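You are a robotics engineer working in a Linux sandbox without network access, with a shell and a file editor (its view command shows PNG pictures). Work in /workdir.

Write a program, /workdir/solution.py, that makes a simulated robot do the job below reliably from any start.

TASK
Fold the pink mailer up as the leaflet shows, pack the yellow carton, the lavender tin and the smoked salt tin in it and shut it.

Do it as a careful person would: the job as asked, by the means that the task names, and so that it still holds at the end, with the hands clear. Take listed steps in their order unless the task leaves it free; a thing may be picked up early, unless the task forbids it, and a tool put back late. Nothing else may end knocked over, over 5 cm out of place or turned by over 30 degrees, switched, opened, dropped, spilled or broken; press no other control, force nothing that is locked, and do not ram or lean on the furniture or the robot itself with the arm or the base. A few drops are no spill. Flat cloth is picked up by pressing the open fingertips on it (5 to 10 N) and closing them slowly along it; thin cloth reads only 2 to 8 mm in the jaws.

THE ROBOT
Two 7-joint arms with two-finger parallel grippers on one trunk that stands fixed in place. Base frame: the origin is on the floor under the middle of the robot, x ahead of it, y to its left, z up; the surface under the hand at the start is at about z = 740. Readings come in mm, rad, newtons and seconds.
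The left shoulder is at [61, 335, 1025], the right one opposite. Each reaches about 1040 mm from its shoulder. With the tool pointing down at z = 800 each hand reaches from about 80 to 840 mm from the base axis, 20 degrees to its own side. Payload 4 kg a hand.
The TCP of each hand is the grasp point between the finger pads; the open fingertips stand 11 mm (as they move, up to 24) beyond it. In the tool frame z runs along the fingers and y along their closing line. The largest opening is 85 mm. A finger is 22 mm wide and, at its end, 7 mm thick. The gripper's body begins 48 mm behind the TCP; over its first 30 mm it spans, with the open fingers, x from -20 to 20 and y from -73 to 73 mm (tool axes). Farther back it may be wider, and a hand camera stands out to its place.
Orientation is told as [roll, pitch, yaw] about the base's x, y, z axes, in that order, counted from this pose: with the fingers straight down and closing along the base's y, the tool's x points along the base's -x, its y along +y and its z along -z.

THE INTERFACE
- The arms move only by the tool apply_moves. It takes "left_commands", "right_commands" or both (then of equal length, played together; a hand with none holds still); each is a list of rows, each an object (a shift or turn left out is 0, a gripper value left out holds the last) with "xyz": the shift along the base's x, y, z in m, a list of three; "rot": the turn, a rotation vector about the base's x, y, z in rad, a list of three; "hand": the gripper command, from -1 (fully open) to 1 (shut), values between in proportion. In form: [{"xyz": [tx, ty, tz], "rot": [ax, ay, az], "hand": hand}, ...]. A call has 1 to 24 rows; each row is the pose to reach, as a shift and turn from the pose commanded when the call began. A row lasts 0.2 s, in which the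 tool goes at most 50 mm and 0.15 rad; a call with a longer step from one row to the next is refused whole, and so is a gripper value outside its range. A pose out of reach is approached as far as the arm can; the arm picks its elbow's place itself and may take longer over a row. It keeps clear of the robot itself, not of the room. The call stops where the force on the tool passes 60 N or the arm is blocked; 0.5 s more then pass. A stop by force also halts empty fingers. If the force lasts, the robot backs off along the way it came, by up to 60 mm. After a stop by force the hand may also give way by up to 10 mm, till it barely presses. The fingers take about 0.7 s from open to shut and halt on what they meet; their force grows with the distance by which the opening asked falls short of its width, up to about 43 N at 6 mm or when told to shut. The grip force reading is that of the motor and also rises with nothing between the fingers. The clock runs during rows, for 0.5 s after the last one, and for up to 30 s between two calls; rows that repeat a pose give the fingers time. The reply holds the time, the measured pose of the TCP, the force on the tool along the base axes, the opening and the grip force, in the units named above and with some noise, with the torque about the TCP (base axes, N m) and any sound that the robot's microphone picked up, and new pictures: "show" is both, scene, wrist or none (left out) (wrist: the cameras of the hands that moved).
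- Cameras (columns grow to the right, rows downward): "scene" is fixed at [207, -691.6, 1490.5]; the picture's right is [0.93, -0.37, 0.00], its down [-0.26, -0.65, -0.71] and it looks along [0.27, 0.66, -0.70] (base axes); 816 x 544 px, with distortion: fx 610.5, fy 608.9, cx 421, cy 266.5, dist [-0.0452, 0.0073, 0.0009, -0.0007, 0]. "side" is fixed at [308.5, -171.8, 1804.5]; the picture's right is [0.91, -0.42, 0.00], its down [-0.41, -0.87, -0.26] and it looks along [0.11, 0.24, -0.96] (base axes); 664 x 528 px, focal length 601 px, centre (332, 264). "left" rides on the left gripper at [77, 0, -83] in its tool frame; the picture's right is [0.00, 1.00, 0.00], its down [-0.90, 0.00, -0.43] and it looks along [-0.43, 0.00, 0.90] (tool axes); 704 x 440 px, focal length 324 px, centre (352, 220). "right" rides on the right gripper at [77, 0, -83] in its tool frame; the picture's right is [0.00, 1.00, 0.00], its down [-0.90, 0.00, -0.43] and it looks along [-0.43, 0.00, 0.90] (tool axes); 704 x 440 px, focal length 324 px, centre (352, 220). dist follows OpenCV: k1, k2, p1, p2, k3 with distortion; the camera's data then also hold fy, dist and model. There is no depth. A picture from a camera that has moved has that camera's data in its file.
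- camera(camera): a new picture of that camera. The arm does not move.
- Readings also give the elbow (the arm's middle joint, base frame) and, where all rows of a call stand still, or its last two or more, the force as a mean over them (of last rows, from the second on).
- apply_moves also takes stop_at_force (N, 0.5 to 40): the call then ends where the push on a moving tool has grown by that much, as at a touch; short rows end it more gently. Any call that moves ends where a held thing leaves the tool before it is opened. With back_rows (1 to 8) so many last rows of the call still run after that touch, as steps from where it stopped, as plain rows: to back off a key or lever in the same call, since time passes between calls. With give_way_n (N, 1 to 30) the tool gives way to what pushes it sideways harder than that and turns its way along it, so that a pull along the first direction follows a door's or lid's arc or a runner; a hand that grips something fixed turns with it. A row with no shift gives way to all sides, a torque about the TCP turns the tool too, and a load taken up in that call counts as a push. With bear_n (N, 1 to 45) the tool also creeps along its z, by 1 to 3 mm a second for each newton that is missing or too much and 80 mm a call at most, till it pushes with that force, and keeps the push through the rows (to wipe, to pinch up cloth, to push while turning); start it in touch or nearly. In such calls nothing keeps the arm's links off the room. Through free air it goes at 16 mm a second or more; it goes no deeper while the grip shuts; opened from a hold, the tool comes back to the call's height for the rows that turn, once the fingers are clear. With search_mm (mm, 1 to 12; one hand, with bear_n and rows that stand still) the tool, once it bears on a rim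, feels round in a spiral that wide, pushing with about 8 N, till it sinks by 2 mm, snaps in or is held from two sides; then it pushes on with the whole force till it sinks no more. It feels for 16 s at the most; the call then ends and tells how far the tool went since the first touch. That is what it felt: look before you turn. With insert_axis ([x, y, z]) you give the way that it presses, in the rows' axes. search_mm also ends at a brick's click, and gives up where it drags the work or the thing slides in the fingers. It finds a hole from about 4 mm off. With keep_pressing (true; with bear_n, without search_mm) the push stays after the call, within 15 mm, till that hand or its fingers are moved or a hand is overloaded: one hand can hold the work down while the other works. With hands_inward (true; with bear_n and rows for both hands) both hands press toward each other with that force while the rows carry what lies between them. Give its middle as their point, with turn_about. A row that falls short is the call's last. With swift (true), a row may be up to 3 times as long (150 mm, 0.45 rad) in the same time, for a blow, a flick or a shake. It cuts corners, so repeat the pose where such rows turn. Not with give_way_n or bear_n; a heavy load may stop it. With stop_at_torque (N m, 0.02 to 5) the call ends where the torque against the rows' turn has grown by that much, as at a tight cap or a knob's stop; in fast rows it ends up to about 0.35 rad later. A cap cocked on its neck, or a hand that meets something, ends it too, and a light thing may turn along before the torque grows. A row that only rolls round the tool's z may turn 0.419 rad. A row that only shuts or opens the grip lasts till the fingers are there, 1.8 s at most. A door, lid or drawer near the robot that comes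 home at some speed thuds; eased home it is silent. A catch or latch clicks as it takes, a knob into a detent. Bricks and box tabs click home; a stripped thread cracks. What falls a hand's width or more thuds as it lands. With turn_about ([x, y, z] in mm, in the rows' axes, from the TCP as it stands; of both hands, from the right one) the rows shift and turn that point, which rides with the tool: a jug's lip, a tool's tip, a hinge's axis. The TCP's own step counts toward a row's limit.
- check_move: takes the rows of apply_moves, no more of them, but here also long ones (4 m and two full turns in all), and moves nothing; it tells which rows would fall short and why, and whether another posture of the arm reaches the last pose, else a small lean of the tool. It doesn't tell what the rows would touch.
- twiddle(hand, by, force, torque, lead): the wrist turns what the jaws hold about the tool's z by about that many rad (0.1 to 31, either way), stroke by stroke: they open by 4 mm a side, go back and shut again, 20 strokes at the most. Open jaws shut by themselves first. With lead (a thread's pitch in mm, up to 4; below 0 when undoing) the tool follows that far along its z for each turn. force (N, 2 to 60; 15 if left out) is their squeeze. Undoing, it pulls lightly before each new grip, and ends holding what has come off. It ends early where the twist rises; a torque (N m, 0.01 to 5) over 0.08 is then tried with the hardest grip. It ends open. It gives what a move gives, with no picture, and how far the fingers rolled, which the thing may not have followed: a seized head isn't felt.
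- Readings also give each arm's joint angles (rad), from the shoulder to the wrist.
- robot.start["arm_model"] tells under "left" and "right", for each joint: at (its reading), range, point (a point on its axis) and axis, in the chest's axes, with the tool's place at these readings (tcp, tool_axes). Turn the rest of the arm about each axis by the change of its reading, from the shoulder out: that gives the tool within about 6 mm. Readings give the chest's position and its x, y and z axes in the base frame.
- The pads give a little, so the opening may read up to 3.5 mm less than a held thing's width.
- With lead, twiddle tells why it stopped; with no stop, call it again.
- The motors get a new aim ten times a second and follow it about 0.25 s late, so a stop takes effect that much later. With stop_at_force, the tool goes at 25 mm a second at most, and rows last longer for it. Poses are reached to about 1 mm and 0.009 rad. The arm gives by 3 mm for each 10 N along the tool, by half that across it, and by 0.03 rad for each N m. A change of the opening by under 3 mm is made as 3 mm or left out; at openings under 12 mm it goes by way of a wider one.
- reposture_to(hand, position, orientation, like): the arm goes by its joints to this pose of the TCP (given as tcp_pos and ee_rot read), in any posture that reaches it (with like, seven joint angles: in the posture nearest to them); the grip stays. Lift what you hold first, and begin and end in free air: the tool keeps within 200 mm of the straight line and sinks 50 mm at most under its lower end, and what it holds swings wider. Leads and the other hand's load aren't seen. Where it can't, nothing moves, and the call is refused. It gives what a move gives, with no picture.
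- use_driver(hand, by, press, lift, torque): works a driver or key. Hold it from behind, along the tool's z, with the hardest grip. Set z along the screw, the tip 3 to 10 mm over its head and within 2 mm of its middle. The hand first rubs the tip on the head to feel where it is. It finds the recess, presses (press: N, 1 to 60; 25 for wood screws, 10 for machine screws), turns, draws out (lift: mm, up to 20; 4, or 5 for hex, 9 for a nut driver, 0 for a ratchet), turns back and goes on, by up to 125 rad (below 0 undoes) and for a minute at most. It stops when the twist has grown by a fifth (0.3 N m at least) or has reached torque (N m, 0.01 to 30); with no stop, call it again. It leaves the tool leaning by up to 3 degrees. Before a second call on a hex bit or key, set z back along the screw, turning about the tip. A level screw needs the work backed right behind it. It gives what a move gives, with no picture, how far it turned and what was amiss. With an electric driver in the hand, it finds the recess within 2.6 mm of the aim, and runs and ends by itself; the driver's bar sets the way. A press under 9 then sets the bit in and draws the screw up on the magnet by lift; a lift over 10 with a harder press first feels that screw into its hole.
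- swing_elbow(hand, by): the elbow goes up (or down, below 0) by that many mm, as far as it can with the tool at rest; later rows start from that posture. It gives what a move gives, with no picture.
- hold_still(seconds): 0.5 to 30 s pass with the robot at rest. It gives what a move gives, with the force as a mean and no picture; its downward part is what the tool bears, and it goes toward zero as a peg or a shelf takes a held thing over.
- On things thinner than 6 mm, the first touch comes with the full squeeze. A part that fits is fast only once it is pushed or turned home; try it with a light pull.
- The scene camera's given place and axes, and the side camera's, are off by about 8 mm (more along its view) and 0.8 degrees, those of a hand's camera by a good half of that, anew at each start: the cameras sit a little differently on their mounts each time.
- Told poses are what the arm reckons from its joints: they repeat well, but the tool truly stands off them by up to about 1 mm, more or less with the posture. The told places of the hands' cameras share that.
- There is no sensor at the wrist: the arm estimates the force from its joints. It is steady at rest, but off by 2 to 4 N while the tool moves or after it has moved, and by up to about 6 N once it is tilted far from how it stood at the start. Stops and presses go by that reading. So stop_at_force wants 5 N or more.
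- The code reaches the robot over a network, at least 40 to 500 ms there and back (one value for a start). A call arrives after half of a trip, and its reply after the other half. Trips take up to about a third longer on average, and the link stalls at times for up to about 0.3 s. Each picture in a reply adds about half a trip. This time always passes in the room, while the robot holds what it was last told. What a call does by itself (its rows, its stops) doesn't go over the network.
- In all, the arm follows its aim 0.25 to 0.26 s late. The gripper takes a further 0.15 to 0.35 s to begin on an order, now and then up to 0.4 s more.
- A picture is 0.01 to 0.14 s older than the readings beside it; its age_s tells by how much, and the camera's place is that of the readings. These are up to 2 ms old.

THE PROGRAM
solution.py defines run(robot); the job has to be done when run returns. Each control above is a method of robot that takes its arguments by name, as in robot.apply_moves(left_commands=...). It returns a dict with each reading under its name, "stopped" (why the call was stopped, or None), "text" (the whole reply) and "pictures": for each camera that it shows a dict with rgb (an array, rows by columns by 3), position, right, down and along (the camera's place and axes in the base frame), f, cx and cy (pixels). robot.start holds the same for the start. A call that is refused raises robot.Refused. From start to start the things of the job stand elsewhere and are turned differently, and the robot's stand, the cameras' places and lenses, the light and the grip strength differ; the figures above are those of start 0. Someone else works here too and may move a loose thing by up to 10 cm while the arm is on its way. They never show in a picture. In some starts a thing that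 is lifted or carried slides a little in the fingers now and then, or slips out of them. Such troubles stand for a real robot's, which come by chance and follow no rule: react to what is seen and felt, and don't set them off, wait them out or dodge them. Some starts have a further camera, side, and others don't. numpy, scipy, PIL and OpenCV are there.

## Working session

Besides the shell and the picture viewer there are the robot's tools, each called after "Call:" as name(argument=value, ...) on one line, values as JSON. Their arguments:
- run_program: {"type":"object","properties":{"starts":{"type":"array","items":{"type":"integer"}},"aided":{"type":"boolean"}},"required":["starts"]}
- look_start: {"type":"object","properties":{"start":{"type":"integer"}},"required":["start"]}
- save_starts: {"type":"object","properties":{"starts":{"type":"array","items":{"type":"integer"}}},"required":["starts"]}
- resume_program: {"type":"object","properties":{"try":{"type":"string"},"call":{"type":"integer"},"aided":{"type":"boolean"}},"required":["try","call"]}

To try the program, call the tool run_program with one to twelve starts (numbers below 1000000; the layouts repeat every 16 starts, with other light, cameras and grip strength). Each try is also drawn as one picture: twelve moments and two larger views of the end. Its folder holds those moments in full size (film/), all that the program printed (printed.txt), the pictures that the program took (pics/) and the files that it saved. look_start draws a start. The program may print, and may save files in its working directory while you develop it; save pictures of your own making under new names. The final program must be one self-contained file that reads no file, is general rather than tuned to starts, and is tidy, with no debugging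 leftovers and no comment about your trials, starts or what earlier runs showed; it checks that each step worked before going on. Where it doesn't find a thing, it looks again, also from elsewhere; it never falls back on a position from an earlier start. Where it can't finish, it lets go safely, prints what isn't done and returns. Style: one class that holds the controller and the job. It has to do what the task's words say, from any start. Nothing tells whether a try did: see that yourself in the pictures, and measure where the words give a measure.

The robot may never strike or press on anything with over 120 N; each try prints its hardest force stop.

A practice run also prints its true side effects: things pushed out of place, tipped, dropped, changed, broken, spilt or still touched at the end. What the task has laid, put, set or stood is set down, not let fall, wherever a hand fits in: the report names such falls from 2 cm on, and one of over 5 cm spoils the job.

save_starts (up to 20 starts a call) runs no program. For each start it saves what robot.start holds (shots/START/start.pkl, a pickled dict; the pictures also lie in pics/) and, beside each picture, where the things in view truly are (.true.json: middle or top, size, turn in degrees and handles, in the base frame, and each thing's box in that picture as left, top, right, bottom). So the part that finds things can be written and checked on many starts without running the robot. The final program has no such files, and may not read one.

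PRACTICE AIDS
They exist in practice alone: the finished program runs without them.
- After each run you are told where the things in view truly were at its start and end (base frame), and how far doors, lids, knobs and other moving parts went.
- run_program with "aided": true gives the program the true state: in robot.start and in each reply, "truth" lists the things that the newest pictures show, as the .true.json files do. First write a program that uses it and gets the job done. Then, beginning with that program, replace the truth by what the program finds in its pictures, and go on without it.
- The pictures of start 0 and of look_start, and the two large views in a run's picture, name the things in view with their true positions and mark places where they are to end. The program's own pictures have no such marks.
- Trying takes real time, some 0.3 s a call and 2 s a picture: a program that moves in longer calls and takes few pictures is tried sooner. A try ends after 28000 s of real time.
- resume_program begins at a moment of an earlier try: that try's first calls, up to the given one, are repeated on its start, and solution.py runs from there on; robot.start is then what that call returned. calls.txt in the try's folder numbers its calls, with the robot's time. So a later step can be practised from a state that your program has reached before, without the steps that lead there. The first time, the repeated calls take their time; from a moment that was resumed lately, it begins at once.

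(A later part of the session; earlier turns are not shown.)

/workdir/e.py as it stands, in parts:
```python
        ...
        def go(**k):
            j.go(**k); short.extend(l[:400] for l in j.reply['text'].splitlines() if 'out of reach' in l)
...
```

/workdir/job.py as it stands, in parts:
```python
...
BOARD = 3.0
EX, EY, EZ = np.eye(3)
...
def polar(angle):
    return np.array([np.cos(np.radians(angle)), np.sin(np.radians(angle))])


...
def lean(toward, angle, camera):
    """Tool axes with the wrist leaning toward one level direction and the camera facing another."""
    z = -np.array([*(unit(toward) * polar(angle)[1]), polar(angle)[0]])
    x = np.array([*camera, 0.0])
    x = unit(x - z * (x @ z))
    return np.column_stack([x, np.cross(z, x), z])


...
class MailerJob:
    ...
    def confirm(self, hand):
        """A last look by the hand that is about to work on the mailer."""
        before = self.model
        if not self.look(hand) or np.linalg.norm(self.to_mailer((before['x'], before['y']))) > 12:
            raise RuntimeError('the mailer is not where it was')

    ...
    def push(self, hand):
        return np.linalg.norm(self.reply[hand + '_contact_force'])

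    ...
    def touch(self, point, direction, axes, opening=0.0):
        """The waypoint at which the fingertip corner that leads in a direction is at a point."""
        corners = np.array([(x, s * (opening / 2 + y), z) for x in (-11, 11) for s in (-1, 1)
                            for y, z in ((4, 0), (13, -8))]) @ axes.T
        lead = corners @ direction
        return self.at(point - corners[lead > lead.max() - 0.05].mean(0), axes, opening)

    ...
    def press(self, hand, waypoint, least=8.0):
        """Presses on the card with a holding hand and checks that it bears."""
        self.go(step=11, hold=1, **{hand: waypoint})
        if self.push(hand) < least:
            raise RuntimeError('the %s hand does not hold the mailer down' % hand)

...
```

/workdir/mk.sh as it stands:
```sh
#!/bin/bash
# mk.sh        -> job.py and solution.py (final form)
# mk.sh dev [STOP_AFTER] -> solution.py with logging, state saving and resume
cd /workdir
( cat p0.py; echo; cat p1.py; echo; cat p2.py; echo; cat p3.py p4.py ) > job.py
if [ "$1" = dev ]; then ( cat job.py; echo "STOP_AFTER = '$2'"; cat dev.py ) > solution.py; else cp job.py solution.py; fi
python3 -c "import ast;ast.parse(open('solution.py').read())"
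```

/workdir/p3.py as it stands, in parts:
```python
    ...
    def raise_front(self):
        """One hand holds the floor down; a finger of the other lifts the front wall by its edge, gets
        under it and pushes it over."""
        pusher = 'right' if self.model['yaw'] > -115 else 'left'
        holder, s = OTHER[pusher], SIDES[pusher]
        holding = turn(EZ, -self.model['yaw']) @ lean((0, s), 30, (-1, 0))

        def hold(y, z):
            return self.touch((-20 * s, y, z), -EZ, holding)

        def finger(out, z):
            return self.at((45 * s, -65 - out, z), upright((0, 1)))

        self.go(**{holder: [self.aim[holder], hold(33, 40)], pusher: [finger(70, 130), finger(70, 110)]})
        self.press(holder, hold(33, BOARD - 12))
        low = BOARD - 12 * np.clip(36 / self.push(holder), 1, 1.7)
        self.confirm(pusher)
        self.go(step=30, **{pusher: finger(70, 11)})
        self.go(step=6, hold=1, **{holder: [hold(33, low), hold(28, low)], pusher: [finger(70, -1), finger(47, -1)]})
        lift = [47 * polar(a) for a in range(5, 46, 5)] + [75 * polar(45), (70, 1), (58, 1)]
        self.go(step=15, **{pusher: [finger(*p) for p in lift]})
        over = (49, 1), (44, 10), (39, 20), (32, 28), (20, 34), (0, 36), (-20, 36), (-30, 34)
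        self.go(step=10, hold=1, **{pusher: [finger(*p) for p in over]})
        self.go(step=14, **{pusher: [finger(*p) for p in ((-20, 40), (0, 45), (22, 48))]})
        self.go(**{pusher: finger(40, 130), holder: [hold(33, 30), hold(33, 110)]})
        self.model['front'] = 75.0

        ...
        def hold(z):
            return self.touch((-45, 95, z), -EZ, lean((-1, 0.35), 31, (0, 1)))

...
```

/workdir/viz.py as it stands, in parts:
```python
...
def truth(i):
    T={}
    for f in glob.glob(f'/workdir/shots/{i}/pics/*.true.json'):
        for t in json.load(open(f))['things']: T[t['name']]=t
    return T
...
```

```bash
cd /workdir && sed -n 80,140p p3.py && cat p4.py && cat dry.py && cat dev.py
```

```text
                    self.items[name] = self.tray if place is None else place
                return
        raise RuntimeError('the tray was not found')

    def work_place(self, before, behind, beside):
        """A pose for the mailer, square to the robot, with this much free table before and behind the middle
        of its floor and beside it toward the tray."""
        x = min(max(425, self.span[0] + before), self.span[1] - behind)
        y = 230
        flap = np.array([(u, -v) for u in (-60, 0, 60) for v in np.linspace(0, beside - 15, 12)])
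        walls = np.array([(u, -140) for u in range(-120, 230, 20)])
        while self.tray_gap(np.vstack([flap, walls]) + (x, y)) < 15:
            y += 3
        return dict(x=x, y=y, yaw=-90.0)

    def slide_to(self, goal, grip, **other):
        """Slides the mailer to a pose, round the tray; grip names the hand and gives its waypoint."""
        start, way = self.model, []
        for part in np.linspace(0, 1, 7)[1:]:
            self.model = {**start, **{key: start[key] + part * (goal[key] - start[key]) for key in POSE}}
            if part < 1:
                self.model['x'] -= max(panel_corners(self.model)[..., 0].max() - self.span[1], 0)
                while self.tray_gap(panel_corners(self.model)[..., :2].reshape(-1, 2)) < 25:
                    self.model['y'] += 5
            way.append(grip[1]())
        self.go(step=30, hold=1, **{grip[0]: way}, **{hand: [make()] for hand, make in other.items()})

    # ---------------------------------------------------------------- ways of holding the mailer

    def pinch(self, hand, opening=0.0, y=-54.0, z=27.0):
        """The waypoint with the fingers on both faces of the front wall."""
        s = SIDES[hand]
        return self.at((s * (32 + (z - 27) * 0.4), y, z), lean((s, 0), 22, (-s, 0)), opening)

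    def pinch_front(self, hand):
        y = -54 - 33 * polar(self.model['front'])[0]
        self.go(**{hand: [self.pinch(hand, 50, y - 4, 125), self.pinch(hand, 50, y, 80)]})
        self.go(step=30, hold=3, **{hand: [self.pinch(hand, 50, y), self.pinch(hand)]})
        if not 1 < self.gap(hand) < 6:
            raise RuntimeError('the front wall is not in the fingers')
        self.model['front'] = 90.0

    def free_front(self, hand, rest):
        """Opens the pinch, following the front wall as it springs back to about its rest angle."""
        y = -54 - 27 * polar(rest)[0]
        self.go(step=6, **{hand: [self.pinch(hand, 30, (y - 54) / 2)] + [self.pinch(hand, 50, y)] * 2})
        self.go(**{hand: self.pinch(hand, 50, y, 110)})
        self.model['front'] = rest

    def side_grip(self, hand, opening=0.0, z=25.0, y=-13.0, x=84.5):
        """The waypoint with the fingers astride a double side wall."""
        return self.at((SIDES[hand] * x, y, z), lean((0, -1), 6, (0, -1)), opening)

    def grip_side(self, hand, y=-13.0):
        self.go(**{hand: [self.side_grip(hand, 30, 105, y - 12), self.side_grip(hand, 30, 26, y)]})
        self.go(hold=3, **{hand: self.side_grip(hand, 0, 26, y)})
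        if not 6 < self.gap(hand) < 13:
            raise RuntimeError('the %s wall is not in the fingers' % hand)

    def free_side(self, hand, y=-13.0):
        self.go(**{hand: [self.side_grip(hand, 30, 26, y)] * 3 + [self.side_grip(hand, 30, 105, y - 12)]})

    # ---------------------------------------------------------------- packing

    def grasp_axes(self, name):
        """Tool axes for an item: upright across the carton's ends, or leaning so that a tin can go in by the lid."""
        place = self.items[name]
        if 'carton' in name:
            too_far = self.stretch('right', self.in_base((*place[:2], 110), TOOL_DOWN)) - 715
            return lean(SHOULDER['right'][:2] - place[:2], np.clip(too_far / 5.4, 0, 9),
                        polar(wrap(place[2] - 15, 180) + 105))

        def cost(heading):
            axes = lean(polar(heading), 21, polar(heading))
            reach = self.stretch('right', self.in_base((*place[:2], 16), axes, 62))
            fingers = place[:2] + np.outer((-38, 38), axes[:2, 1])
            room = min(np.linalg.norm(fingers - self.items[other][:2], axis=1).min()
                       for other in ITEMS if other != name)
            return abs(heading - 180) / 10 + max(280 - reach, reach - 705, 0) + 3 * max(42 - room, 0)

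        heading = min(range(20, 211, 10), key=cost)
        return lean(polar(heading), 21, polar(heading))

    def spot_item(self, name, hand='right'):
        """Measures an item in a new picture of a hand's camera; False if it doesn't show clearly."""
        view = self.picture(hand)
        rough = self.rough_place([view], name, self.items[name])
        if rough is None:
            return False
        place = self.trace_top(view, name, rough)
        self.items[name] = rough if place is None else place
        return place is not None

    def search_item(self, name):
        """Looks for an item from higher up, round its last place and the tray, and with the room's cameras."""
        for x, y in (self.items[name][:2], self.tray[:2], (450, 100), (450, -300)):
            self.go(right=self.in_base((np.clip(x, 350, 600), y - 100, 250), lean((0, -1), 25, (0, 1)), 62), hold=1)
            views = [self.picture(hand) for hand in SIDES]
            for looks in (views, views[1:], self.room_pictures()):
                place = self.rough_place(looks, name, np.array([x, y]))
                if place is not None:
                    self.items[name] = place
                    return
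        raise RuntimeError('the %s was not found' % name)

    def pick(self, name):
        """Comes down on an item, measuring it again at each height, and grips it.  Gives the height of the
        fingertips over the item's bottom."""
        wide, narrow, held, height = (85, 72, 76, 9) if 'carton' in name else (62, 40, 43, 12)
        z, axes = 110, self.grasp_axes(name)
        for _ in range(10):
            aimed = self.items[name]
            if self.in_mailer(aimed):
                raise RuntimeError('the %s already lies in the mailer' % name)
            self.go(right=self.round_lid(self.in_base((*aimed[:2], z), axes, wide)), hold=1)
            seen = self.spot_item(name)
            moved = np.linalg.norm(self.items[name][:2] - aimed[:2])
            if seen and z < 50 and moved < 6 and (self.grasp_axes(name)[:, 1] @ axes[:, 1]) ** 2 > 0.97:
                break
            if not seen and moved < 6:
                self.search_item(name)
            z, axes = 42 if seen and moved < 30 else 110, self.grasp_axes(name)
        else:
            raise RuntimeError('the %s cannot be made out' % name)
        axes = self.grasp_axes(name) if 'carton' in name else axes
        (x, y, _), z = self.items[name], max(self.ground(self.items[name]) - TABLE + height, 13)
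        self.go(right=self.in_base((x, y, 38), axes, wide))
        self.go(right=self.in_base((x, y, z), axes, wide), step=10, feel=12)
        self.go(right=self.in_base((x, y, z), axes, narrow), hold=3)
        if self.gap('right') < held:
            raise RuntimeError('the %s is not in the fingers' % name)
        self.load = name, self.aim['right']
        height = z - (self.ground(self.items[name]) - TABLE)
        self.go(right=self.in_base((x, y, height + 38), axes, narrow), step=15)
        return height

    def pack(self, name):
        """Sets the carton down along the front wall, or a tin in the free room behind it."""
        height = self.pick(name)
        carton = 'carton' in name
        second = name == ITEMS[2] and self.to_mailer(self.items[ITEMS[1]])[0] < 0
        x, y, lane, free = (0, -24, -24, 85) if carton else (19 if second else -19, 23, 19, 52)
        axes, grip, gap = lean((0, -1), 0 if carton else 21, (0, -1)), self.aim['right'][2], self.gap('right')

        def spot(x, y, z, opening=grip):
            return self.at((x, y, height + z), axes, opening)

        self.go(right=self.round_lid(spot(185, -24, 38)), step=35)
        self.confirm('left')
        self.go(right=[spot(135, lane, 75), spot(x, lane, 75)], step=35)
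        if self.gap('right') < gap - 3:
            raise RuntimeError('the %s slipped out of the fingers' % name)
        self.go(right=[spot(x, y - 2 + 4 * carton, 38), spot(x, y, 14)], step=20)
        self.go(right=spot(x, y, 2.5), step=6, hold=1)
        self.load, self.items[name] = None, np.array([*spot(x, y, 0)[0][:2], self.model['yaw']])
        self.go(right=[spot(x, y, 2.5, free)] * 3 + [spot(x, y, 26, free)], step=25)
        self.go(right=[spot(x, min(y, 0), 80, free), self.at((130, -40, 135), axes, 30)])

    def packed(self, name):
        """Whether an item is seen to lie in the mailer."""
        if not self.spot_item(name, 'left' if self.to_mailer(self.items[name])[0] < -10 else 'right'):
            self.search_item(name)
        return self.in_mailer(self.items[name])

    def tin_is_aside(self):
        return self.packed(ITEMS[1]) and abs(self.to_mailer(self.items[ITEMS[1]])[0]) > 40

    def push_tin_aside(self):
        """Pushes the first tin toward the nearer side wall, to make room for the second."""
        x, y = self.to_mailer(self.items[ITEMS[1]])
        if abs(x) > 40:
            return
        s, y, axes = np.sign(x), np.clip(y, 0, 25), lean((0, -1), 21, (0, -1))
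        start, end = x - 42 * s, 11 * s
        self.go(right=[self.at(p, axes) for p in ((130, -40, 135), (start, 0, 92), (start, y, 38))])
        self.go(right=self.at((start, y, 13), axes), step=10, feel=12)
        self.go(right=self.at((end, y, 13), axes), step=12, hold=1)
        self.go(right=[self.at(p, axes) for p in ((0, y, 38), (10, 0, 92), (130, -40, 135))])

    # ---------------------------------------------------------------- wings, tuck flap and lid

    def by_lid(self, hand, x, before, along, opening):
        """The waypoint, from the side, with the front fingertip this far before the standing lid and along it."""
        s, tilt = SIDES[hand], turn(EX, self.lid_angle())
        return self.at((0, 54, 62.5) + tilt @ (s * x, opening / 2 - before, along),
                       tilt @ lean((s, 0), 70, (-s, 0)), opening)

    def lid_angle(self):
        """How far the lid leans forward from upright."""
        return self.model['back'] - 90 + self.model['lid']

    def fold_wing(self, hand):
        """Swings a wing round with one open finger and pinches it flat on the lid, so that it springs back
        to square.  The other hand holds its own side wall."""
        def swing(angle):
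            x, before = 36 * polar(angle)
            return self.by_lid(hand, 77.5 + x, before, 52, 54)

        s, name = SIDES[hand], hand + ' wing'
        if hand == 'left':
            self.grip_side('right', -25)
        else:
            self.hold_rim()
        self.confirm(hand)
        shutting = [self.by_lid(hand, x, before, 52, opening) for x, before, opening in ((50, 24, 44), (43, 12, 22))]
        self.go(**{hand: [self.by_lid(hand, 175, -27, 85, 54), self.by_lid(hand, 105, -27, 52, 54)]})
        pinched = self.by_lid(hand, 42, 8, 52, 13)
        self.go(hold=2, **{hand: [swing(a) for a in range(-30, 121, 15)] + shutting + [pinched]})
        if self.model[name] > 60:
            self.wait(3)
        self.go(step=25, **{hand: shutting[::-1] + [swing(a) for a in (120, 105, 90, 75)] + [
            self.by_lid(hand, 130, 25, 65, 54), self.by_lid(hand, 175, 25, 90, 54)]})
        self.model[name] = 89.0
        if hand == 'left':
            self.free_side('right', -25)
        else:
            self.free_rim()

    def fold_tuck(self):
        """The right hand holds the lid by its flat wing; a left finger bends the tuck flap well past square."""
        axes = lean((-1, 0), 10, (-1, 0))

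        def finger(angle, radius=36.0):
            z, y = radius * polar(angle)
            return self.at((0, 54 - y, 166.5 + z), axes)

        self.go(right=[self.by_lid('right', 165, 18, 85, 36), self.by_lid('right', 64, 18, 58, 36)],
                left=[self.at((-190, 60, 240), lean((-1, 0), 20, (0.3, 1))), self.at((-150, 85, 250), axes),
                      self.at((-40, 85, 250), axes)])
        self.model['lid'] -= self.lid_angle()
        self.go(right=self.by_lid('right', 64, 0, 58, 0), hold=3)
        if not 1 < self.gap('right') < 9:
            raise RuntimeError('the lid is not in the fingers')
        way = [self.at((0, 85, 240), axes), finger(-45, 44)] + [finger(a) for a in range(-22, 119, 20)]
        self.go(left=way, step=25, hold=2)
        way = [finger(a) for a in (100, 80, 60, 40)] + [self.at((-20, 20, 225), axes), self.at((-170, 0, 225), axes)]
        self.go(left=way, step=35)
        self.model['tuck'] = 64.0
        self.go(right=[self.by_lid('right', 64, 18, 58, 36)] * 3 + [self.by_lid('right', 175, 18, 85, 54)])

    def shut_lid(self):
        """One finger leads the lid down while the other bends the tuck flap in behind the front wall."""
        def jaws(back, front):
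            y, z = front - back
            fingers = unit((0, -z, y))
            return self.at((35, *(back + front) / 2), np.column_stack([-EX, np.cross(fingers, -EX), fingers]),
                           min(np.hypot(y, z), 85))

        def behind(point, opening=85.0):
            return jaws(point, point - (opening, 0))

        self.hold_rim()
        self.confirm('right')
        rest = lid_point(self.lid_angle(), 88) + (12, 0)
        self.go(right=[self.at((150, 20, 225), lean((1, 0), 25, (-1, 0)), 85), behind(np.array([rest[0], 225]))])
        if self.lid_angle() < 66:
            # The lid goes down till the front finger can pass over the end of the tuck flap, onto its face.
            lowest = np.clip(125 - self.model['tuck'], 58, 70)
            way = [lid_point(a, 88) for a in np.linspace(self.lid_angle(), lowest, 6)]
            self.go(right=[behind(point) for point in [rest] + way], step=25, hold=1)
            self.go(right=behind(way[-1], 37), step=4, hold=2)
            way = [jaws(lid_point(a, 68), lid_point(a, 104, 114, 24)) for a in (52, 58, 64, 70, 76)]
            self.go(right=way[0], step=6, hold=1)
            if self.gap('right') > 46:
                raise RuntimeError('the tuck flap has caught on a finger')
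            self.go(right=way[1:], hold=1)
        self.go(right=behind(lid_point(80, 68), 58), hold=2)
        self.go(right=[behind(lid_point(a, 68), 58) for a in (85, 90, 94, 98)], hold=2)
        self.go(right=[behind(lid_point(90, 68) + (0, z), 58) for z in (5, 25, 90)])
        self.model.update(lid=90.0, tuck=90.0)
        self.free_rim()

    # ---------------------------------------------------------------- the job

    def attempt(self, what, action, done, folds=None):
        """Does a step and looks at the result, till done() holds; folds gives the ranges that it may change."""
        for _ in range(4):
            try:
                self.slide_back()
                action()
            except RuntimeError as error:
                print('%s: %s' % (what, error))
                self.withdraw()
            self.inspect(folds)
            if done():
                return
        raise RuntimeError(what + ' did not work')

    def fold(self, what, action, least, **others):
        """Attempts a step till the folds in least stand at these angles or more."""
        self.attempt(what, action, lambda: all(self.model[name] >= angle for name, angle in least.items()),
                     {**{name: (0, angle + 42) for name, angle in least.items()}, **others})

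    def fold_box(self):
        self.fold('raising the front wall', self.raise_front, {'front': 55})
        self.fold('raising the back wall', self.raise_back, {'back': 28}, front=(30, 100))
        for wall, action, least in (('back', self.set_back, 88), ('front', self.set_front, 82)):
            self.fold('setting the %s wall' % wall, action, {wall: least},
                      **{'%s %s ear' % (side, wall): (-63, 0) for side in SIDES})
        for side in ('right', 'left'):
            self.fold('folding the %s ears' % side, lambda: self.fold_ears(side),
                      dict.fromkeys((side + ' front ear', side + ' back ear'), EAR_FOLDED),
                      front=(70, 105), back=(70, 105))
        for side in ('right', 'left'):
            self.clicks = 0
            self.attempt('folding the %s wall' % side, lambda: self.fold_side(side),
                         lambda: side in self.locked and self.model[side + ' outer'] > 80, {side + ' outer': (20, 97)})
            self.loose -= {name for name in FOLDS if name.startswith(side) and 'wing' not in name}
            self.model.update({side + part: 90.0 for part in (' outer', ' top', ' inner')})
        self.loose.clear()
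        self.model.update(front=90.0, back=90.0)

    def pack_box(self):
        for name in ITEMS:
            self.attempt('packing the ' + name, lambda: self.pack(name), lambda: self.packed(name))
            if name == ITEMS[1]:
                self.attempt('making room for the second tin', self.push_tin_aside, self.tin_is_aside)

    def shut_box(self):
        self.fold('folding the left wing', lambda: self.fold_wing('left'), {'left wing': 82}, lid=(-14, 28))
        self.fold('folding the tuck flap', self.fold_tuck, {'tuck': 52}, lid=(-14, 28))
        self.fold('folding the right wing', lambda: self.fold_wing('right'), {'right wing': 82}, lid=(-14, 28))
        self.fold('shutting the lid', self.shut_lid, {'lid': 84}, lid=(0, 91), tuck=(42, 98))

    def run(self):
        steps = [('finding the things', self.survey), ('folding the mailer', self.fold_box),
                 ('packing it', self.pack_box), ('shutting it', self.shut_box)]
        try:
            while steps:
                steps[0][1]()
                steps.pop(0)
            print('The mailer is folded, packed and shut.')
        except (RuntimeError, self.robot.Refused) as error:
            print('Not done: %s (%s).' % (', '.join(name for name, _ in steps), error))
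            self.withdraw()


def run(robot):
    MailerJob(robot).run()
"""python3 dry.py START [all]: the job against a perfect robot; prints reach, arm and panel clearances"""
import numpy as np, geo, sys, viz, os
ns={}; exec(open('job.py').read(),ns); globals().update(ns)
np.set_printoptions(precision=0, suppress=True, linewidth=200)
def dist(q, model):
    out={}; rots,shifts=panel_frames(model)
    for i,n in enumerate(PANELS):
        p=(q-shifts[i])@rots[i]; d=(p@PLANES[i,:,:3].T-PLANES[i,:,3]); d2=d[:,:8][:,abs(PLANES[i,:8,2])<.5].max(1); dz=abs(p[:,2]-1.5)-1.5
        out[n]=np.where((d2>0)|(dz>0),np.hypot(np.maximum(d2,0),np.maximum(dz,0)),np.maximum(d2,dz))
    return out
class Fake:
    class Refused(Exception): pass
    def __init__(s,start):
        s.start=dict(start); s.r=dict(start); s.n=0; s.notes={}
        s.pose={h:(np.array(start[h+'_tcp_pos'],float),Rotation.from_euler('xyz',start[h+'_ee_rot']).as_matrix()@TOOL_DOWN) for h in SIDES}; s.op={h:85 for h in SIDES}
    def reply(s):
        for h,(p,R) in s.pose.items():
            s.r[h+'_tcp_pos']=p.tolist(); s.r[h+'_ee_rot']=Rotation.from_matrix(R@TOOL_DOWN).as_euler('xyz').tolist(); s.r[h+'_contact_force']=[0,0,20]
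            f=[x.function for x in __import__('inspect').stack(0)]
            s.r[h+'_opening']=max(s.op[h], 9 if 'grip_side' in f else 3 if 'pinch_front' in f or 'fold_tuck' in f else (80 if s.op[h]>70 else 47) if 'pack' in f else 0)
        s.r.update(text='heard: click',stopped=None,pictures={}); return dict(s.r)
    def hold_still(s,seconds): s.r['clock']+=seconds; return s.reply()
    def reposture_to(s,hand,position,orientation,like):
        s.pose[hand]=(np.array(position),Rotation.from_euler('xyz',orientation).as_matrix()@TOOL_DOWN); return s.reply()
    def apply_moves(s,left_commands=None,right_commands=None,**kw):
        b=s.job; cmds={h:c for h,c in (('left',left_commands),('right',right_commands)) if c}; base=dict(s.pose); n=len(next(iter(cmds.values())))
        st=[x for x in __import__('inspect').stack(0) if x.function not in('apply_moves','go','press','<lambda>')][0]; where='%s:%d'%(st.function,st.lineno); notes=s.notes.setdefault((b.what,where),{})
        for i in range(n):
            prev=dict(s.pose)
            for h,c in cmds.items():
                s.pose[h]=(base[h][0]+np.array(c[i]['xyz'])*1000,Rotation.from_rotvec(c[i]['rot']).as_matrix()@base[h][1]); s.op[h]=(1-c[i]['hand'])*42.5
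                assert -1<=c[i]['hand']<=1 and np.linalg.norm(s.pose[h][0]-prev[h][0])<50 and Rotation.from_matrix(s.pose[h][1]@prev[h][1].T).magnitude()<.15,(where,i)
                d=b.stretch(h,s.pose[h])
                if not 250<d<732: notes.setdefault(h[0]+' REACH',[]).append(d)
                hd=split_axes(s.pose[h][1],SIDES[h])[2]*SIDES[h]
                if not -95<hd<212: notes.setdefault(h[0]+' HEADING',[]).append(hd)
            for h in cmds if PANEL(where,b.what) else ():
                pts,names=geo.gripper(s.op[h]); pts,names=pts[::3],names[::3]
                for f in (1.0,0.5):
                    if f<1 and np.linalg.norm(s.pose[h][0]-prev[h][0])<12: break
                    p=f*s.pose[h][0]+(1-f)*prev[h][0]; R=s.pose[h][1]; q=pts@R.T+p+R[:,2]*tip_length(s.op[h]); ds=dist(q,b.model); ds['table']=q[:,2]-740
                    for pn,d in ds.items():
                        for part in set(names[d<3]):
                            if part in('tip','finger') and pn in('table','floor'): continue
                            notes.setdefault('%s %s~%s'%(h[0],part,pn if ' ' not in pn else ''.join(w[0] for w in pn.split())),[]).append(d[names==part].min())
            a,c=[s.pose[h][0][None]-np.linspace(-20,310,23)[:,None]*s.pose[h][1][:,2] for h in SIDES]; rad=np.interp(np.linspace(-20,310,23),[-20,20,60,310],[15,30,52,52])
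            gap=(np.linalg.norm(a[:,None]-c[None],axis=2)-rad[:,None]-rad[None]).min()
            if gap<6: notes.setdefault('ARMS',[]).append(gap)
        s.r['clock']+=0.2*n+0.9; return s.reply()
class Dry(MailerJob):
    what=''
    def survey(s):
        T=s.T; m=T['pink mailer']; s.model.update(x=m['centre'][0],y=m['centre'][1],yaw=m['yaw']); t=T['smoked salt tin']
        s.tray=np.array([*t['centre'][:2],t['yaw']]); s.items={n:np.array([*T[n]['centre'][:2],T[n]['yaw']]) for n in ITEMS}
        c=panel_corners(s.model)[...,0]; s.span=c.min(),c.max(); x,y=np.array([s.model['x'],s.model['y']])+78*polar(s.model['yaw']+90)
        s.take_posture({h:s.in_base((x-40,y-170*k,130),lean((0,-k),25,(0,k)),30) for h,k in SIDES.items()})
        print('span',np.array(s.span),'tray',s.tray,'W',[tuple(round(v) for v in s.work_place(*a).values())[:2] for a in ((60,302,230),(75,190,268),(75,150,268),(75,150,150))])
    def look(s,*hands,folds=None):
        s.robot.r['clock']+=0.8*len(hands)
        for k in folds or ():
            if 'outer' in k and s.model[k]<25: s.model[k]=40
            if 'ear' in k and folds[k][1]==0: s.model[k]=-40
        if s.locked: s.model['back']=89
        return True
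    def spot_item(s,name,hand=0):
        if 'room' in s.what: s.items[name]=np.array([*s.at((-47,23,0),TOOL_DOWN)[0][:2],0])
        return True
    def attempt(s,what,*a,**k): s.what=what; super().attempt(what,*a,**k)
ALL=len(sys.argv)>2
PANEL=lambda where,what: ALL or 'raising' in what and where.split(':')[0] in('inspect',)
for i in map(int,sys.argv[1].split(',')):
    r=Fake(viz.start(i)); j=Dry(r); r.job=j; j.T=viz.truth(i); print('== start',i,end=' '); j.run(); print('   time %.0f'%r.r['clock'])
    for (what,where),n in r.notes.items():
        if n: print('  ',what.split(' the ')[-1],where,'; '.join('%s %s'%(k,'%.0f..%.0f'%(min(v),max(v)) if k[2:] in('REACH','HEADING') else '%.0f'%min(v)) for k,v in n.items()))
import glob, pickle, time
np.set_printoptions(precision=1, suppress=True, linewidth=200)
NAMES = {'front': 'front wall', 'back': 'back wall', 'lid': 'lid', 'tuck': 'tuck flap', **{'%s %s' % (s, a): '%s %s' % (s, b) for s in SIDES for a, b in (('front ear', 'front ear'), ('back ear', 'back ear'), ('outer', 'outer wall'), ('top', 'wall top'), ('inner', 'inner wall'), ('wing', 'lid wing'))}}
def short(k): return k if ' ' not in k else ''.join(w[0] for w in k.split())
class Stop(Exception): pass
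class Dev(MailerJob):
    def __init__(s, robot):
        s.T = {}; s.n = 0; s.skip = None; s.looks = []; s.out = open('log.txt', 'a') if not getattr(robot, 'dry', 0) is True else None
        super().__init__(robot); s.note(robot.start)
        if robot.start['clock'] > 1:
            for f in sorted(glob.glob('/workdir/runs/*/state_*.pkl'))[::-1]:
                if abs(float(f.split('_')[-1][:-4]) - robot.start['clock']) > 2.5: continue
                d = pickle.load(open(f, 'rb'))
                if all(np.linalg.norm(np.array(d['reply'][h + '_tcp_pos']) - robot.start[h + '_tcp_pos']) < 1.5 for h in SIDES):
                    d.pop('reply'); s.__dict__.update(d); s.saved = set(s.loose), dict(s.model); print('resumed', f, s.skip); break
            else: raise Stop('no state')
    def say(s, *a):
        if s.out: print('[%d %.0fs]' % (s.n, s.reply['clock']), *a, file=s.out, flush=True)
    def note(s, r):
        tr = r.get('truth') or []
        if isinstance(tr, dict): tr = tr.get('things', tr)
        for t in tr: s.T[t['name']] = t
    def take(s, r):
        super().take(r); s.n += 1; s.note(r)
        if r.get('stopped'): s.say('STOP', r['stopped'][:110])
        for l in r['text'].splitlines():
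            if l.startswith('heard') or 'out of reach' in l: s.say(l[:130])
    def tip(s, h):
        p, R = s.tool_pose(h); p = p + R[:, 2] * tip_length(min(s.gap(h), 85)); return np.array([*s.to_mailer(p), p[2] - TABLE])
    def go(s, step=45.0, hold=0, feel=None, **ways):
        try: super().go(step, hold, feel, **ways)
        finally: s.say('  go', *['%s %s F%s o%.1f' % (h[0].upper(), s.tip(h), turn(EZ, -s.model['yaw']) @ s.reply[h + '_contact_force'], s.gap(h)) for h in SIDES])
    def true(s):
        if 'pink mailer' not in s.T: return {}
        m = s.T['pink mailer']; out = dict(x=m['centre'][0], y=m['centre'][1], yaw=m['yaw'])
        out.update({k: s.T['pink mailer ' + n]['now'] for k, n in NAMES.items() if 'pink mailer ' + n in s.T}); return out
    def state(s, m):
        t = s.true(); f = lambda k: '%s=%.0f' % (short(k), m[k]) + ('(%.0f)' % t[k] if k in t and abs(t[k] - m[k]) > (1.5 if k in POSE else 3) else '')
        return ' '.join(f(k) for k in POSE + FOLDS if k in POSE or abs(m[k]) > 0.5 or abs(t.get(k, 0)) > 3)
    def fit_mailer(s, views, model, folds):
        t0 = time.process_time(); m, sup = super().fit_mailer(views, model, folds)
        s.say('LOOK', ''.join(v['name'][0] for v in views), 'sup %.2f cpu %.1f' % (sup, time.process_time() - t0), s.state(m)); s.sup = sup
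        s.looks.append(dict(n=s.n, cams=[v['name'] for v in views], model=dict(model), folds=folds, loose=set(s.loose), fit=dict(m), sup=sup, true=s.true(), reply={k: v for k, v in s.reply.items() if k not in ('pictures', 'text', 'truth')}))
        pickle.dump(s.looks, open('looks.pkl', 'wb')); return m, sup
    def spot_item(s, name, hand='right'):
        ok = super().spot_item(name, hand); t = s.T.get(name)
        s.say('SPOT', name, ok, s.items[name], t and (t['centre'], t['yaw'], t['tilt']))
        s.looks.append(dict(n=s.n, cams=[hand], model=dict(s.model), item=name, place=s.items[name], tray=s.tray, true=t, reply={k: v for k, v in s.reply.items() if k not in ('pictures', 'text', 'truth')}))
        pickle.dump(s.looks, open('looks.pkl', 'wb')); return ok
    def survey(s):
        if s.skip: return
        super().survey(); s.say('survey', s.state(s.model), s.items, s.span)
    def attempt(s, what, action, done, folds=None):
        if s.skip and s.skip != what: return
        if s.skip: s.loose, s.model = s.saved
        s.skip = what; s.say('=====', what); n0 = s.n; count = [0]
        if s.out: pickle.dump({k: ({a: b for a, b in v.items() if a != 'pictures'} if k == 'reply' else v) for k, v in s.__dict__.items() if k not in ('robot', 'out', 'looks')}, open('state_%.1f.pkl' % s.reply['clock'], 'wb'))
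        s.skip = None; before = s.model.copy()
        def counted(): count[0] += 1; action()
        try: super().attempt(what, counted, done, folds)
        finally:
            t = s.true(); keys = [k for k in FOLDS if abs(s.model[k] - before[k]) > 8 or abs(t.get(k, s.model[k]) - s.model[k]) > 8]
            line = ['%d-%d %.0fs %s x%d sup %.2f' % (n0, s.n, s.reply['clock'], what.split(' the ')[-1], count[0], getattr(s, 'sup', 0)), *['%s=%.0f' % (short(k), s.model[k]) + ('(%.0f)' % t[k] if k in t else '') for k in keys]]
            s.say('DONE', *line)
            if count[0] > 1 or getattr(s, 'sup', 0) < 0.75: print(*line)
        if STOP_AFTER and STOP_AFTER in what: raise Stop()
def run(robot):
    try: Dev(robot).run()
    except Stop as e: print('stop', e)
```

```bash
cd /workdir && ls runs | tail -30 && grep -rh "out of reach" runs/05[5-8]*/*.txt | cut -c1-420 | sort | uniq -c | sort -rn | head -20
```

```text
052_start58
052_start59
052_start63
053_start64
053_start65
053_start66
053_start67
053_start68
053_start69
053_start70
053_start71
055_start100
055_start101
055_start102
055_start103
055_start104
055_start105
055_start106
055_start107
055_start108
055_start109
055_start110
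055_start111
056_start104
056_start105
057_start105
058_start100
058_start104
058_start105
058_start66
      1 [28 66s] right hand out of reach, approached as far as the arm can: row 2 (row 2: the arm would meet the robot's body; short by 5.0 mm and 
      1 [17 40s] right hand out of reach, approached as far as the arm can: row 16 (row 16: the arm would meet the robot's body; short by 3.0 mm an
      1 [16 36s] right hand out of reach, approached as far as the arm can: row 2 (row 2: the arm would meet the robot's body; short by 6.0 mm and 
      1 (5, 30, 12, 42, 51) H [-7, 4, 41] P [0, -13, 5] lift H [-7, 4, 41] P [0, -11, 0] fw [10.7] moved 1.2 0.1 right hand out of reach, approached as far as the arm can: row 2 (row 2: the arm would meet the robot's body; short by 5.0 mm and 0.0 rad)
      1 (5, 30, 12, 42, 51) H [-6, 3, 40] P [0, -12, 5] lift H [-6, 3, 40] P [-1, -12, -1] fw [10.1] moved 1.1 0.0 right hand out of reach, approached as far as the arm can: row 2 (row 2: the arm would meet the robot's body; short by 6.0 mm and 0.0 rad)
      1 (5, 30, 12, 36, 51) H [-4, 4, 32] P [1, -15, 5] lift H [-4, 4, 32] P [-1, -12, 0] fw [10.9] moved 1.8 0.1 right hand out of reach, approached as far as the arm can: row 2 (row 2: the arm would meet the robot's body; short by 5.0 mm and 0.0 rad)
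      1 (5, 30, 12, 36, 51) H [-4, 2, 35] P [1, -14, 1] lift H [-4, 2, 35] P [0, -12, -2] fw [11.6] moved 1.5 0.1 right hand out of reach, approached as far as the arm can: row 2 (row 2: the arm would meet the robot's body; short by 3.0 mm and 0.0 rad)
      1 (5, 30, 12, 36, 47) H [-5, 4, 33] P [1, -16, 4] lift H [-4, 4, 33] P [1, -15, 0] fw [9.2] moved 2.0 0.3 right hand out of reach, approached as far as the arm can: row 2 (row 2: the arm would meet the robot's body; short by 5.0 mm and 0.0 rad)
      1 (20, 45, 0, 44, 47) H [-4, 2, 43] P [-2, 0, -1] lift H [-4, 2, 43] P [1, 0, 0] fw [1.0] moved 1.9 0.0 right hand out of reach, approached as far as the arm can: row 2 (row 2: the arm would meet the robot's body; short by 6.0 mm and 0.0 rad)
      1 (20, 45, 0, 44, 47) H [-3, 0, 44] P [2, -18, 6] lift H [-2, 4, 44] P [4, -14, 1] fw [8.5] moved 0.7 1.0 right hand out of reach, approached as far as the arm can: row 2 (row 2: the arm would meet the robot's body; short by 5.0 mm and 0.0 rad)
      1 (20, 45, 0, 36, 47) H [-3, 3, 34] P [1, -17, 6] lift H [-3, 4, 33] P [3, -14, -2] fw [8.3] moved 0.8 1.7 right hand out of reach, approached as far as the arm can: row 2 (row 2: the arm would meet the robot's body; short by 6.0 mm and 0.0 rad)
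      1 (20, 45, 0, 36, 47) H [-2, 2, 35] P [1, -15, 5] lift H [-1, 3, 35] P [2, -12, 0] fw [8.0] moved 0.4 1.4 right hand out of reach, approached as far as the arm can: row 2 (row 2: the arm would meet the robot's body; short by 5.0 mm and 0.0 rad)
```

```bash
cd /workdir && cat runs/058_start105/printed.txt | cut -c1-260; grep -n "" runs/058_start105/calls.txt | sed -n 10,24p | cut -c1-200
```

```text
(20, 45, 0, 36, 47) H [-2, 2, 35] P [1, -15, 5] lift H [-1, 3, 35] P [2, -12, 0] fw [8.0] moved 0.4 1.4 right hand out of reach, approached as far as the arm can: row 2 (row 2: the arm would meet the robot's body; short by 5.0 mm and 0.0 rad)
(5, 30, 12, 36, 47) H [-6, 3, 34] P [-1, -15, 2] lift H [-5, 3, 34] P [2, -15, 0] fw [11.2] moved 1.4 0.3
(5, 30, 12, 36, 51) H [-4, 2, 35] P [1, -14, 1] lift H [-4, 2, 35] P [0, -12, -2] fw [11.6] moved 1.5 0.1 right hand out of reach, approached as far as the arm can: row 2 (row 2: the arm would meet the robot's body; short by 3.0 mm and 0.0 rad)
(5, 30, 12, 42, 51) H [-7, 4, 41] P [0, -13, 5] lift H [-7, 4, 41] P [0, -11, 0] fw [10.7] moved 1.2 0.1 right hand out of reach, approached as far as the arm can: row 2 (row 2: the arm would meet the robot's body; short by 5.0 mm and 0.0 rad)
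(20, 45, 0, 44, 47) H [-3, 0, 44] P [2, -18, 6] lift H [-2, 4, 44] P [4, -14, 1] fw [8.5] moved 0.7 1.0 right hand out of reach, approached as far as the arm can: row 2 (row 2: the arm would meet the robot's body; short by 5.0 mm and 0.0 rad)
(20, 45, 0, 36, 47) H [-3, 3, 34] P [1, -17, 6] lift H [-3, 4, 33] P [3, -14, -2] fw [8.3] moved 0.8 1.7 right hand out of reach, approached as far as the arm can: row 2 (row 2: the arm would meet the robot's body; short by 6.0 mm and 0.0 rad)
(5, 30, 12, 36, 47) H [-5, 4, 33] P [1, -16, 4] lift H [-4, 4, 33] P [1, -15, 0] fw [9.2] moved 2.0 0.3 right hand out of reach, approached as far as the arm can: row 2 (row 2: the arm would meet the robot's body; short by 5.0 mm and 0.0 rad)
(5, 30, 12, 36, 51) H [-4, 4, 32] P [1, -15, 5] lift H [-4, 4, 32] P [-1, -12, 0] fw [10.9] moved 1.8 0.1 right hand out of reach, approached as far as the arm can: row 2 (row 2: the arm would meet the robot's body; short by 5.0 mm and 0.0 rad)
(5, 30, 12, 42, 51) H [-6, 3, 40] P [0, -12, 5] lift H [-6, 3, 40] P [-1, -12, -1] fw [10.1] moved 1.1 0.0 right hand out of reach, approached as far as the arm can: row 2 (row 2: the arm would meet the robot's body; short by 6.0 mm and 0.0 rad)
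(20, 45, 0, 44, 47) H [-4, 2, 43] P [-2, 0, -1] lift H [-4, 2, 43] P [1, 0, 0] fw [1.0] moved 1.9 0.0 right hand out of reach, approached as far as the arm can: row 2 (row 2: the arm would meet the robot's body; short by 6.0 mm and 0.0 rad)
10:10 22.3 s camera
11:11 23.0 s camera
12:12 29.9 s apply_moves
13:13 30.3 s camera
14:14 32.7 s apply_moves
15:15 34.5 s apply_moves
16:16 35.9 s apply_moves
17:17 37.8 s apply_moves
18:18 39.5 s apply_moves
19:19 40.0 s camera
20:20 41.9 s apply_moves
21:21 43.6 s apply_moves
22:22 44.0 s camera
23:23 45.8 s apply_moves
24:24 46.2 s camera
```

```bash
cd /workdir && cat > t1.py <<'E'
import viz, numpy as np
for i in range(16):
    m=viz.truth(i)['pink mailer']; x,y=m['centre'][:2]; a=np.radians(m['yaw']); s=1 if m['yaw']>-115 else -1
    R=np.array([[np.cos(a),-np.sin(a)],[np.sin(a),np.cos(a)]])
    print(i, round(x), round(y), m['yaw'], np.round(R@(30*s,-133)+(x,y)), 'far', np.round(R@(0,275)+(x,y)))
E
python3 t1.py
```

```text
0 374 140 -60.0 [274.  48.] far [612. 278.]
1 446 102 -86.0 [315.  63.] far [720. 121.]
2 371 316 -135.0 [298. 431.] far [565. 122.]
3 416 162 -83.0 [288. 116.] far [689. 196.]
4 403 201 -20.0 [386.  66.] far [497. 459.]
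5 449 220 -41.0 [384. 100.] far [629. 428.]
6 464 229 -73.0 [346. 161.] far [727. 309.]
7 497 163 -91.0 [363. 135.] far [772. 158.]
8 339 149 -75.0 [218.  86.] far [605. 220.]
9 312 215 -99.0 [176. 206.] far [584. 172.]
10 455 150 -110.0 [320. 167.] far [713.  56.]
11 399 277 -89.0 [267. 245.] far [674. 282.]
12 383 133 -62.0 [280.  44.] far [626. 262.]
13 426 306 -57.0 [331. 208.] far [657. 456.]
14 465 306 -155.0 [436. 439.] far [581.  57.]
15 440 183 -78.0 [316. 126.] far [709. 240.]
```

```bash
cd /workdir && python3 - <<'E'
s=open('p3.py').read()
a=s.index("        def hold(y, z):\n            return self.touch((-20 * s")
b=s.index("        over = (49, 1)")
new='''        def hold(y, z):
            return self.touch((-5 * s, y, z), -EZ, holding)

        def finger(out, z):
            return self.touch((30 * s, -65 - out, z), -EZ, lean((s, 0), 12, (0, 1)))

        self.go(**{holder: [self.aim[holder], hold(33, 40)], pusher: [finger(68, 130), finger(68, 110)]})
        self.press(holder, hold(33, BOARD - 12))
        low = BOARD - 12 * np.clip(36 / self.push(holder), 1, 1.7)
        # A blank that leaves the finger no room before the trunk is dragged away from it.
        self.model['x'] += max(205 - finger(68, 0)[0][0], 0)
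        self.go(step=8, hold=1, **{holder: hold(33, low)})
        self.confirm(pusher)
        self.go(step=30, **{pusher: finger(68, 11)})
        self.go(step=6, **{holder: hold(28, low), pusher: finger(68, -1)})
        self.go(step=6, hold=1, **{pusher: finger(50, -1)})
        lift = [50 * polar(a) for a in range(5, 46, 5)] + [75 * polar(45), (70, 1), (58, 1)]
        self.go(step=15, **{pusher: [finger(*p) for p in lift]})
'''
s=s[:a]+new+s[b:]
s=s.replace("self.go(**{pusher: finger(40, 130), holder: [hold(33, 30), hold(33, 110)]})","self.go(**{pusher: finger(40, 130), holder: [hold(33, 30), hold(33, 110)]})")
open('p3.py','w').write(s)
E
./mk.sh dev "raising the back wall" && python3 dry.py 0,2,4,9,14 | grep -E "==|front wall" | cut -c1-260
```

```text
== start 0 span [222. 640.] tray [ 467. -296.  172.] W [(338, 230), (425, 230), (425, 230), (425, 230)]
== start 2 span [184. 608.] tray [ 389. -142.   20.] W [(306, 230), (418, 275), (425, 272), (425, 230)]
== start 4 span [184. 622.] tray [ 579.  -55. -104.] W [(320, 230), (425, 317), (425, 317), (425, 230)]
== start 9 span [184. 592.] tray [ 387. -230.    2.] W [(290, 230), (402, 230), (425, 230), (425, 230)]
== start 14 span [249. 681.] tray [ 451. -112.  -18.] W [(379, 260), (425, 302), (425, 302), (425, 230)]
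```

```bash
cd /workdir && python3 dry.py 0,9,14,4 all | grep -E "==|raise_front" | cut -c1-260
```

```text
== start 0 span [222. 640.] tray [ 467. -296.  172.] W [(338, 230), (425, 230), (425, 230), (425, 230)]
   front wall raise_front:878 l finger~back 3
   front wall raise_front:882 l finger~back 1
   front wall raise_front:885 l finger~back 3
   front wall raise_front:886 r tip~front -1
   front wall raise_front:888 r tip~front -1
   front wall raise_front:890 r tip~front -1
== start 9 span [184. 592.] tray [ 387. -230.    2.] W [(290, 230), (402, 230), (425, 230), (425, 230)]
   front wall raise_front:886 r tip~front -1
   front wall raise_front:888 r tip~front -1
   front wall raise_front:890 r tip~front -1
== start 14 span [249. 681.] tray [ 451. -112.  -18.] W [(379, 260), (425, 302), (425, 302), (425, 230)]
   front wall raise_front:878 r finger~back 1
   front wall raise_front:882 r finger~back -1
   front wall raise_front:885 r finger~back -0
   front wall raise_front:886 l tip~front -1
   front wall raise_front:888 l tip~front -1
   front wall raise_front:890 l tip~front -1
== start 4 span [184. 622.] tray [ 579.  -55. -104.] W [(320, 230), (425, 317), (425, 317), (425, 230)]
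   front wall raise_front:878 l finger~back 1
   front wall raise_front:882 l finger~back -1
   front wall raise_front:885 l finger~back -0
   front wall raise_front:886 r tip~front -1
   front wall raise_front:888 r tip~front -1
   front wall raise_front:890 r tip~front -1
```

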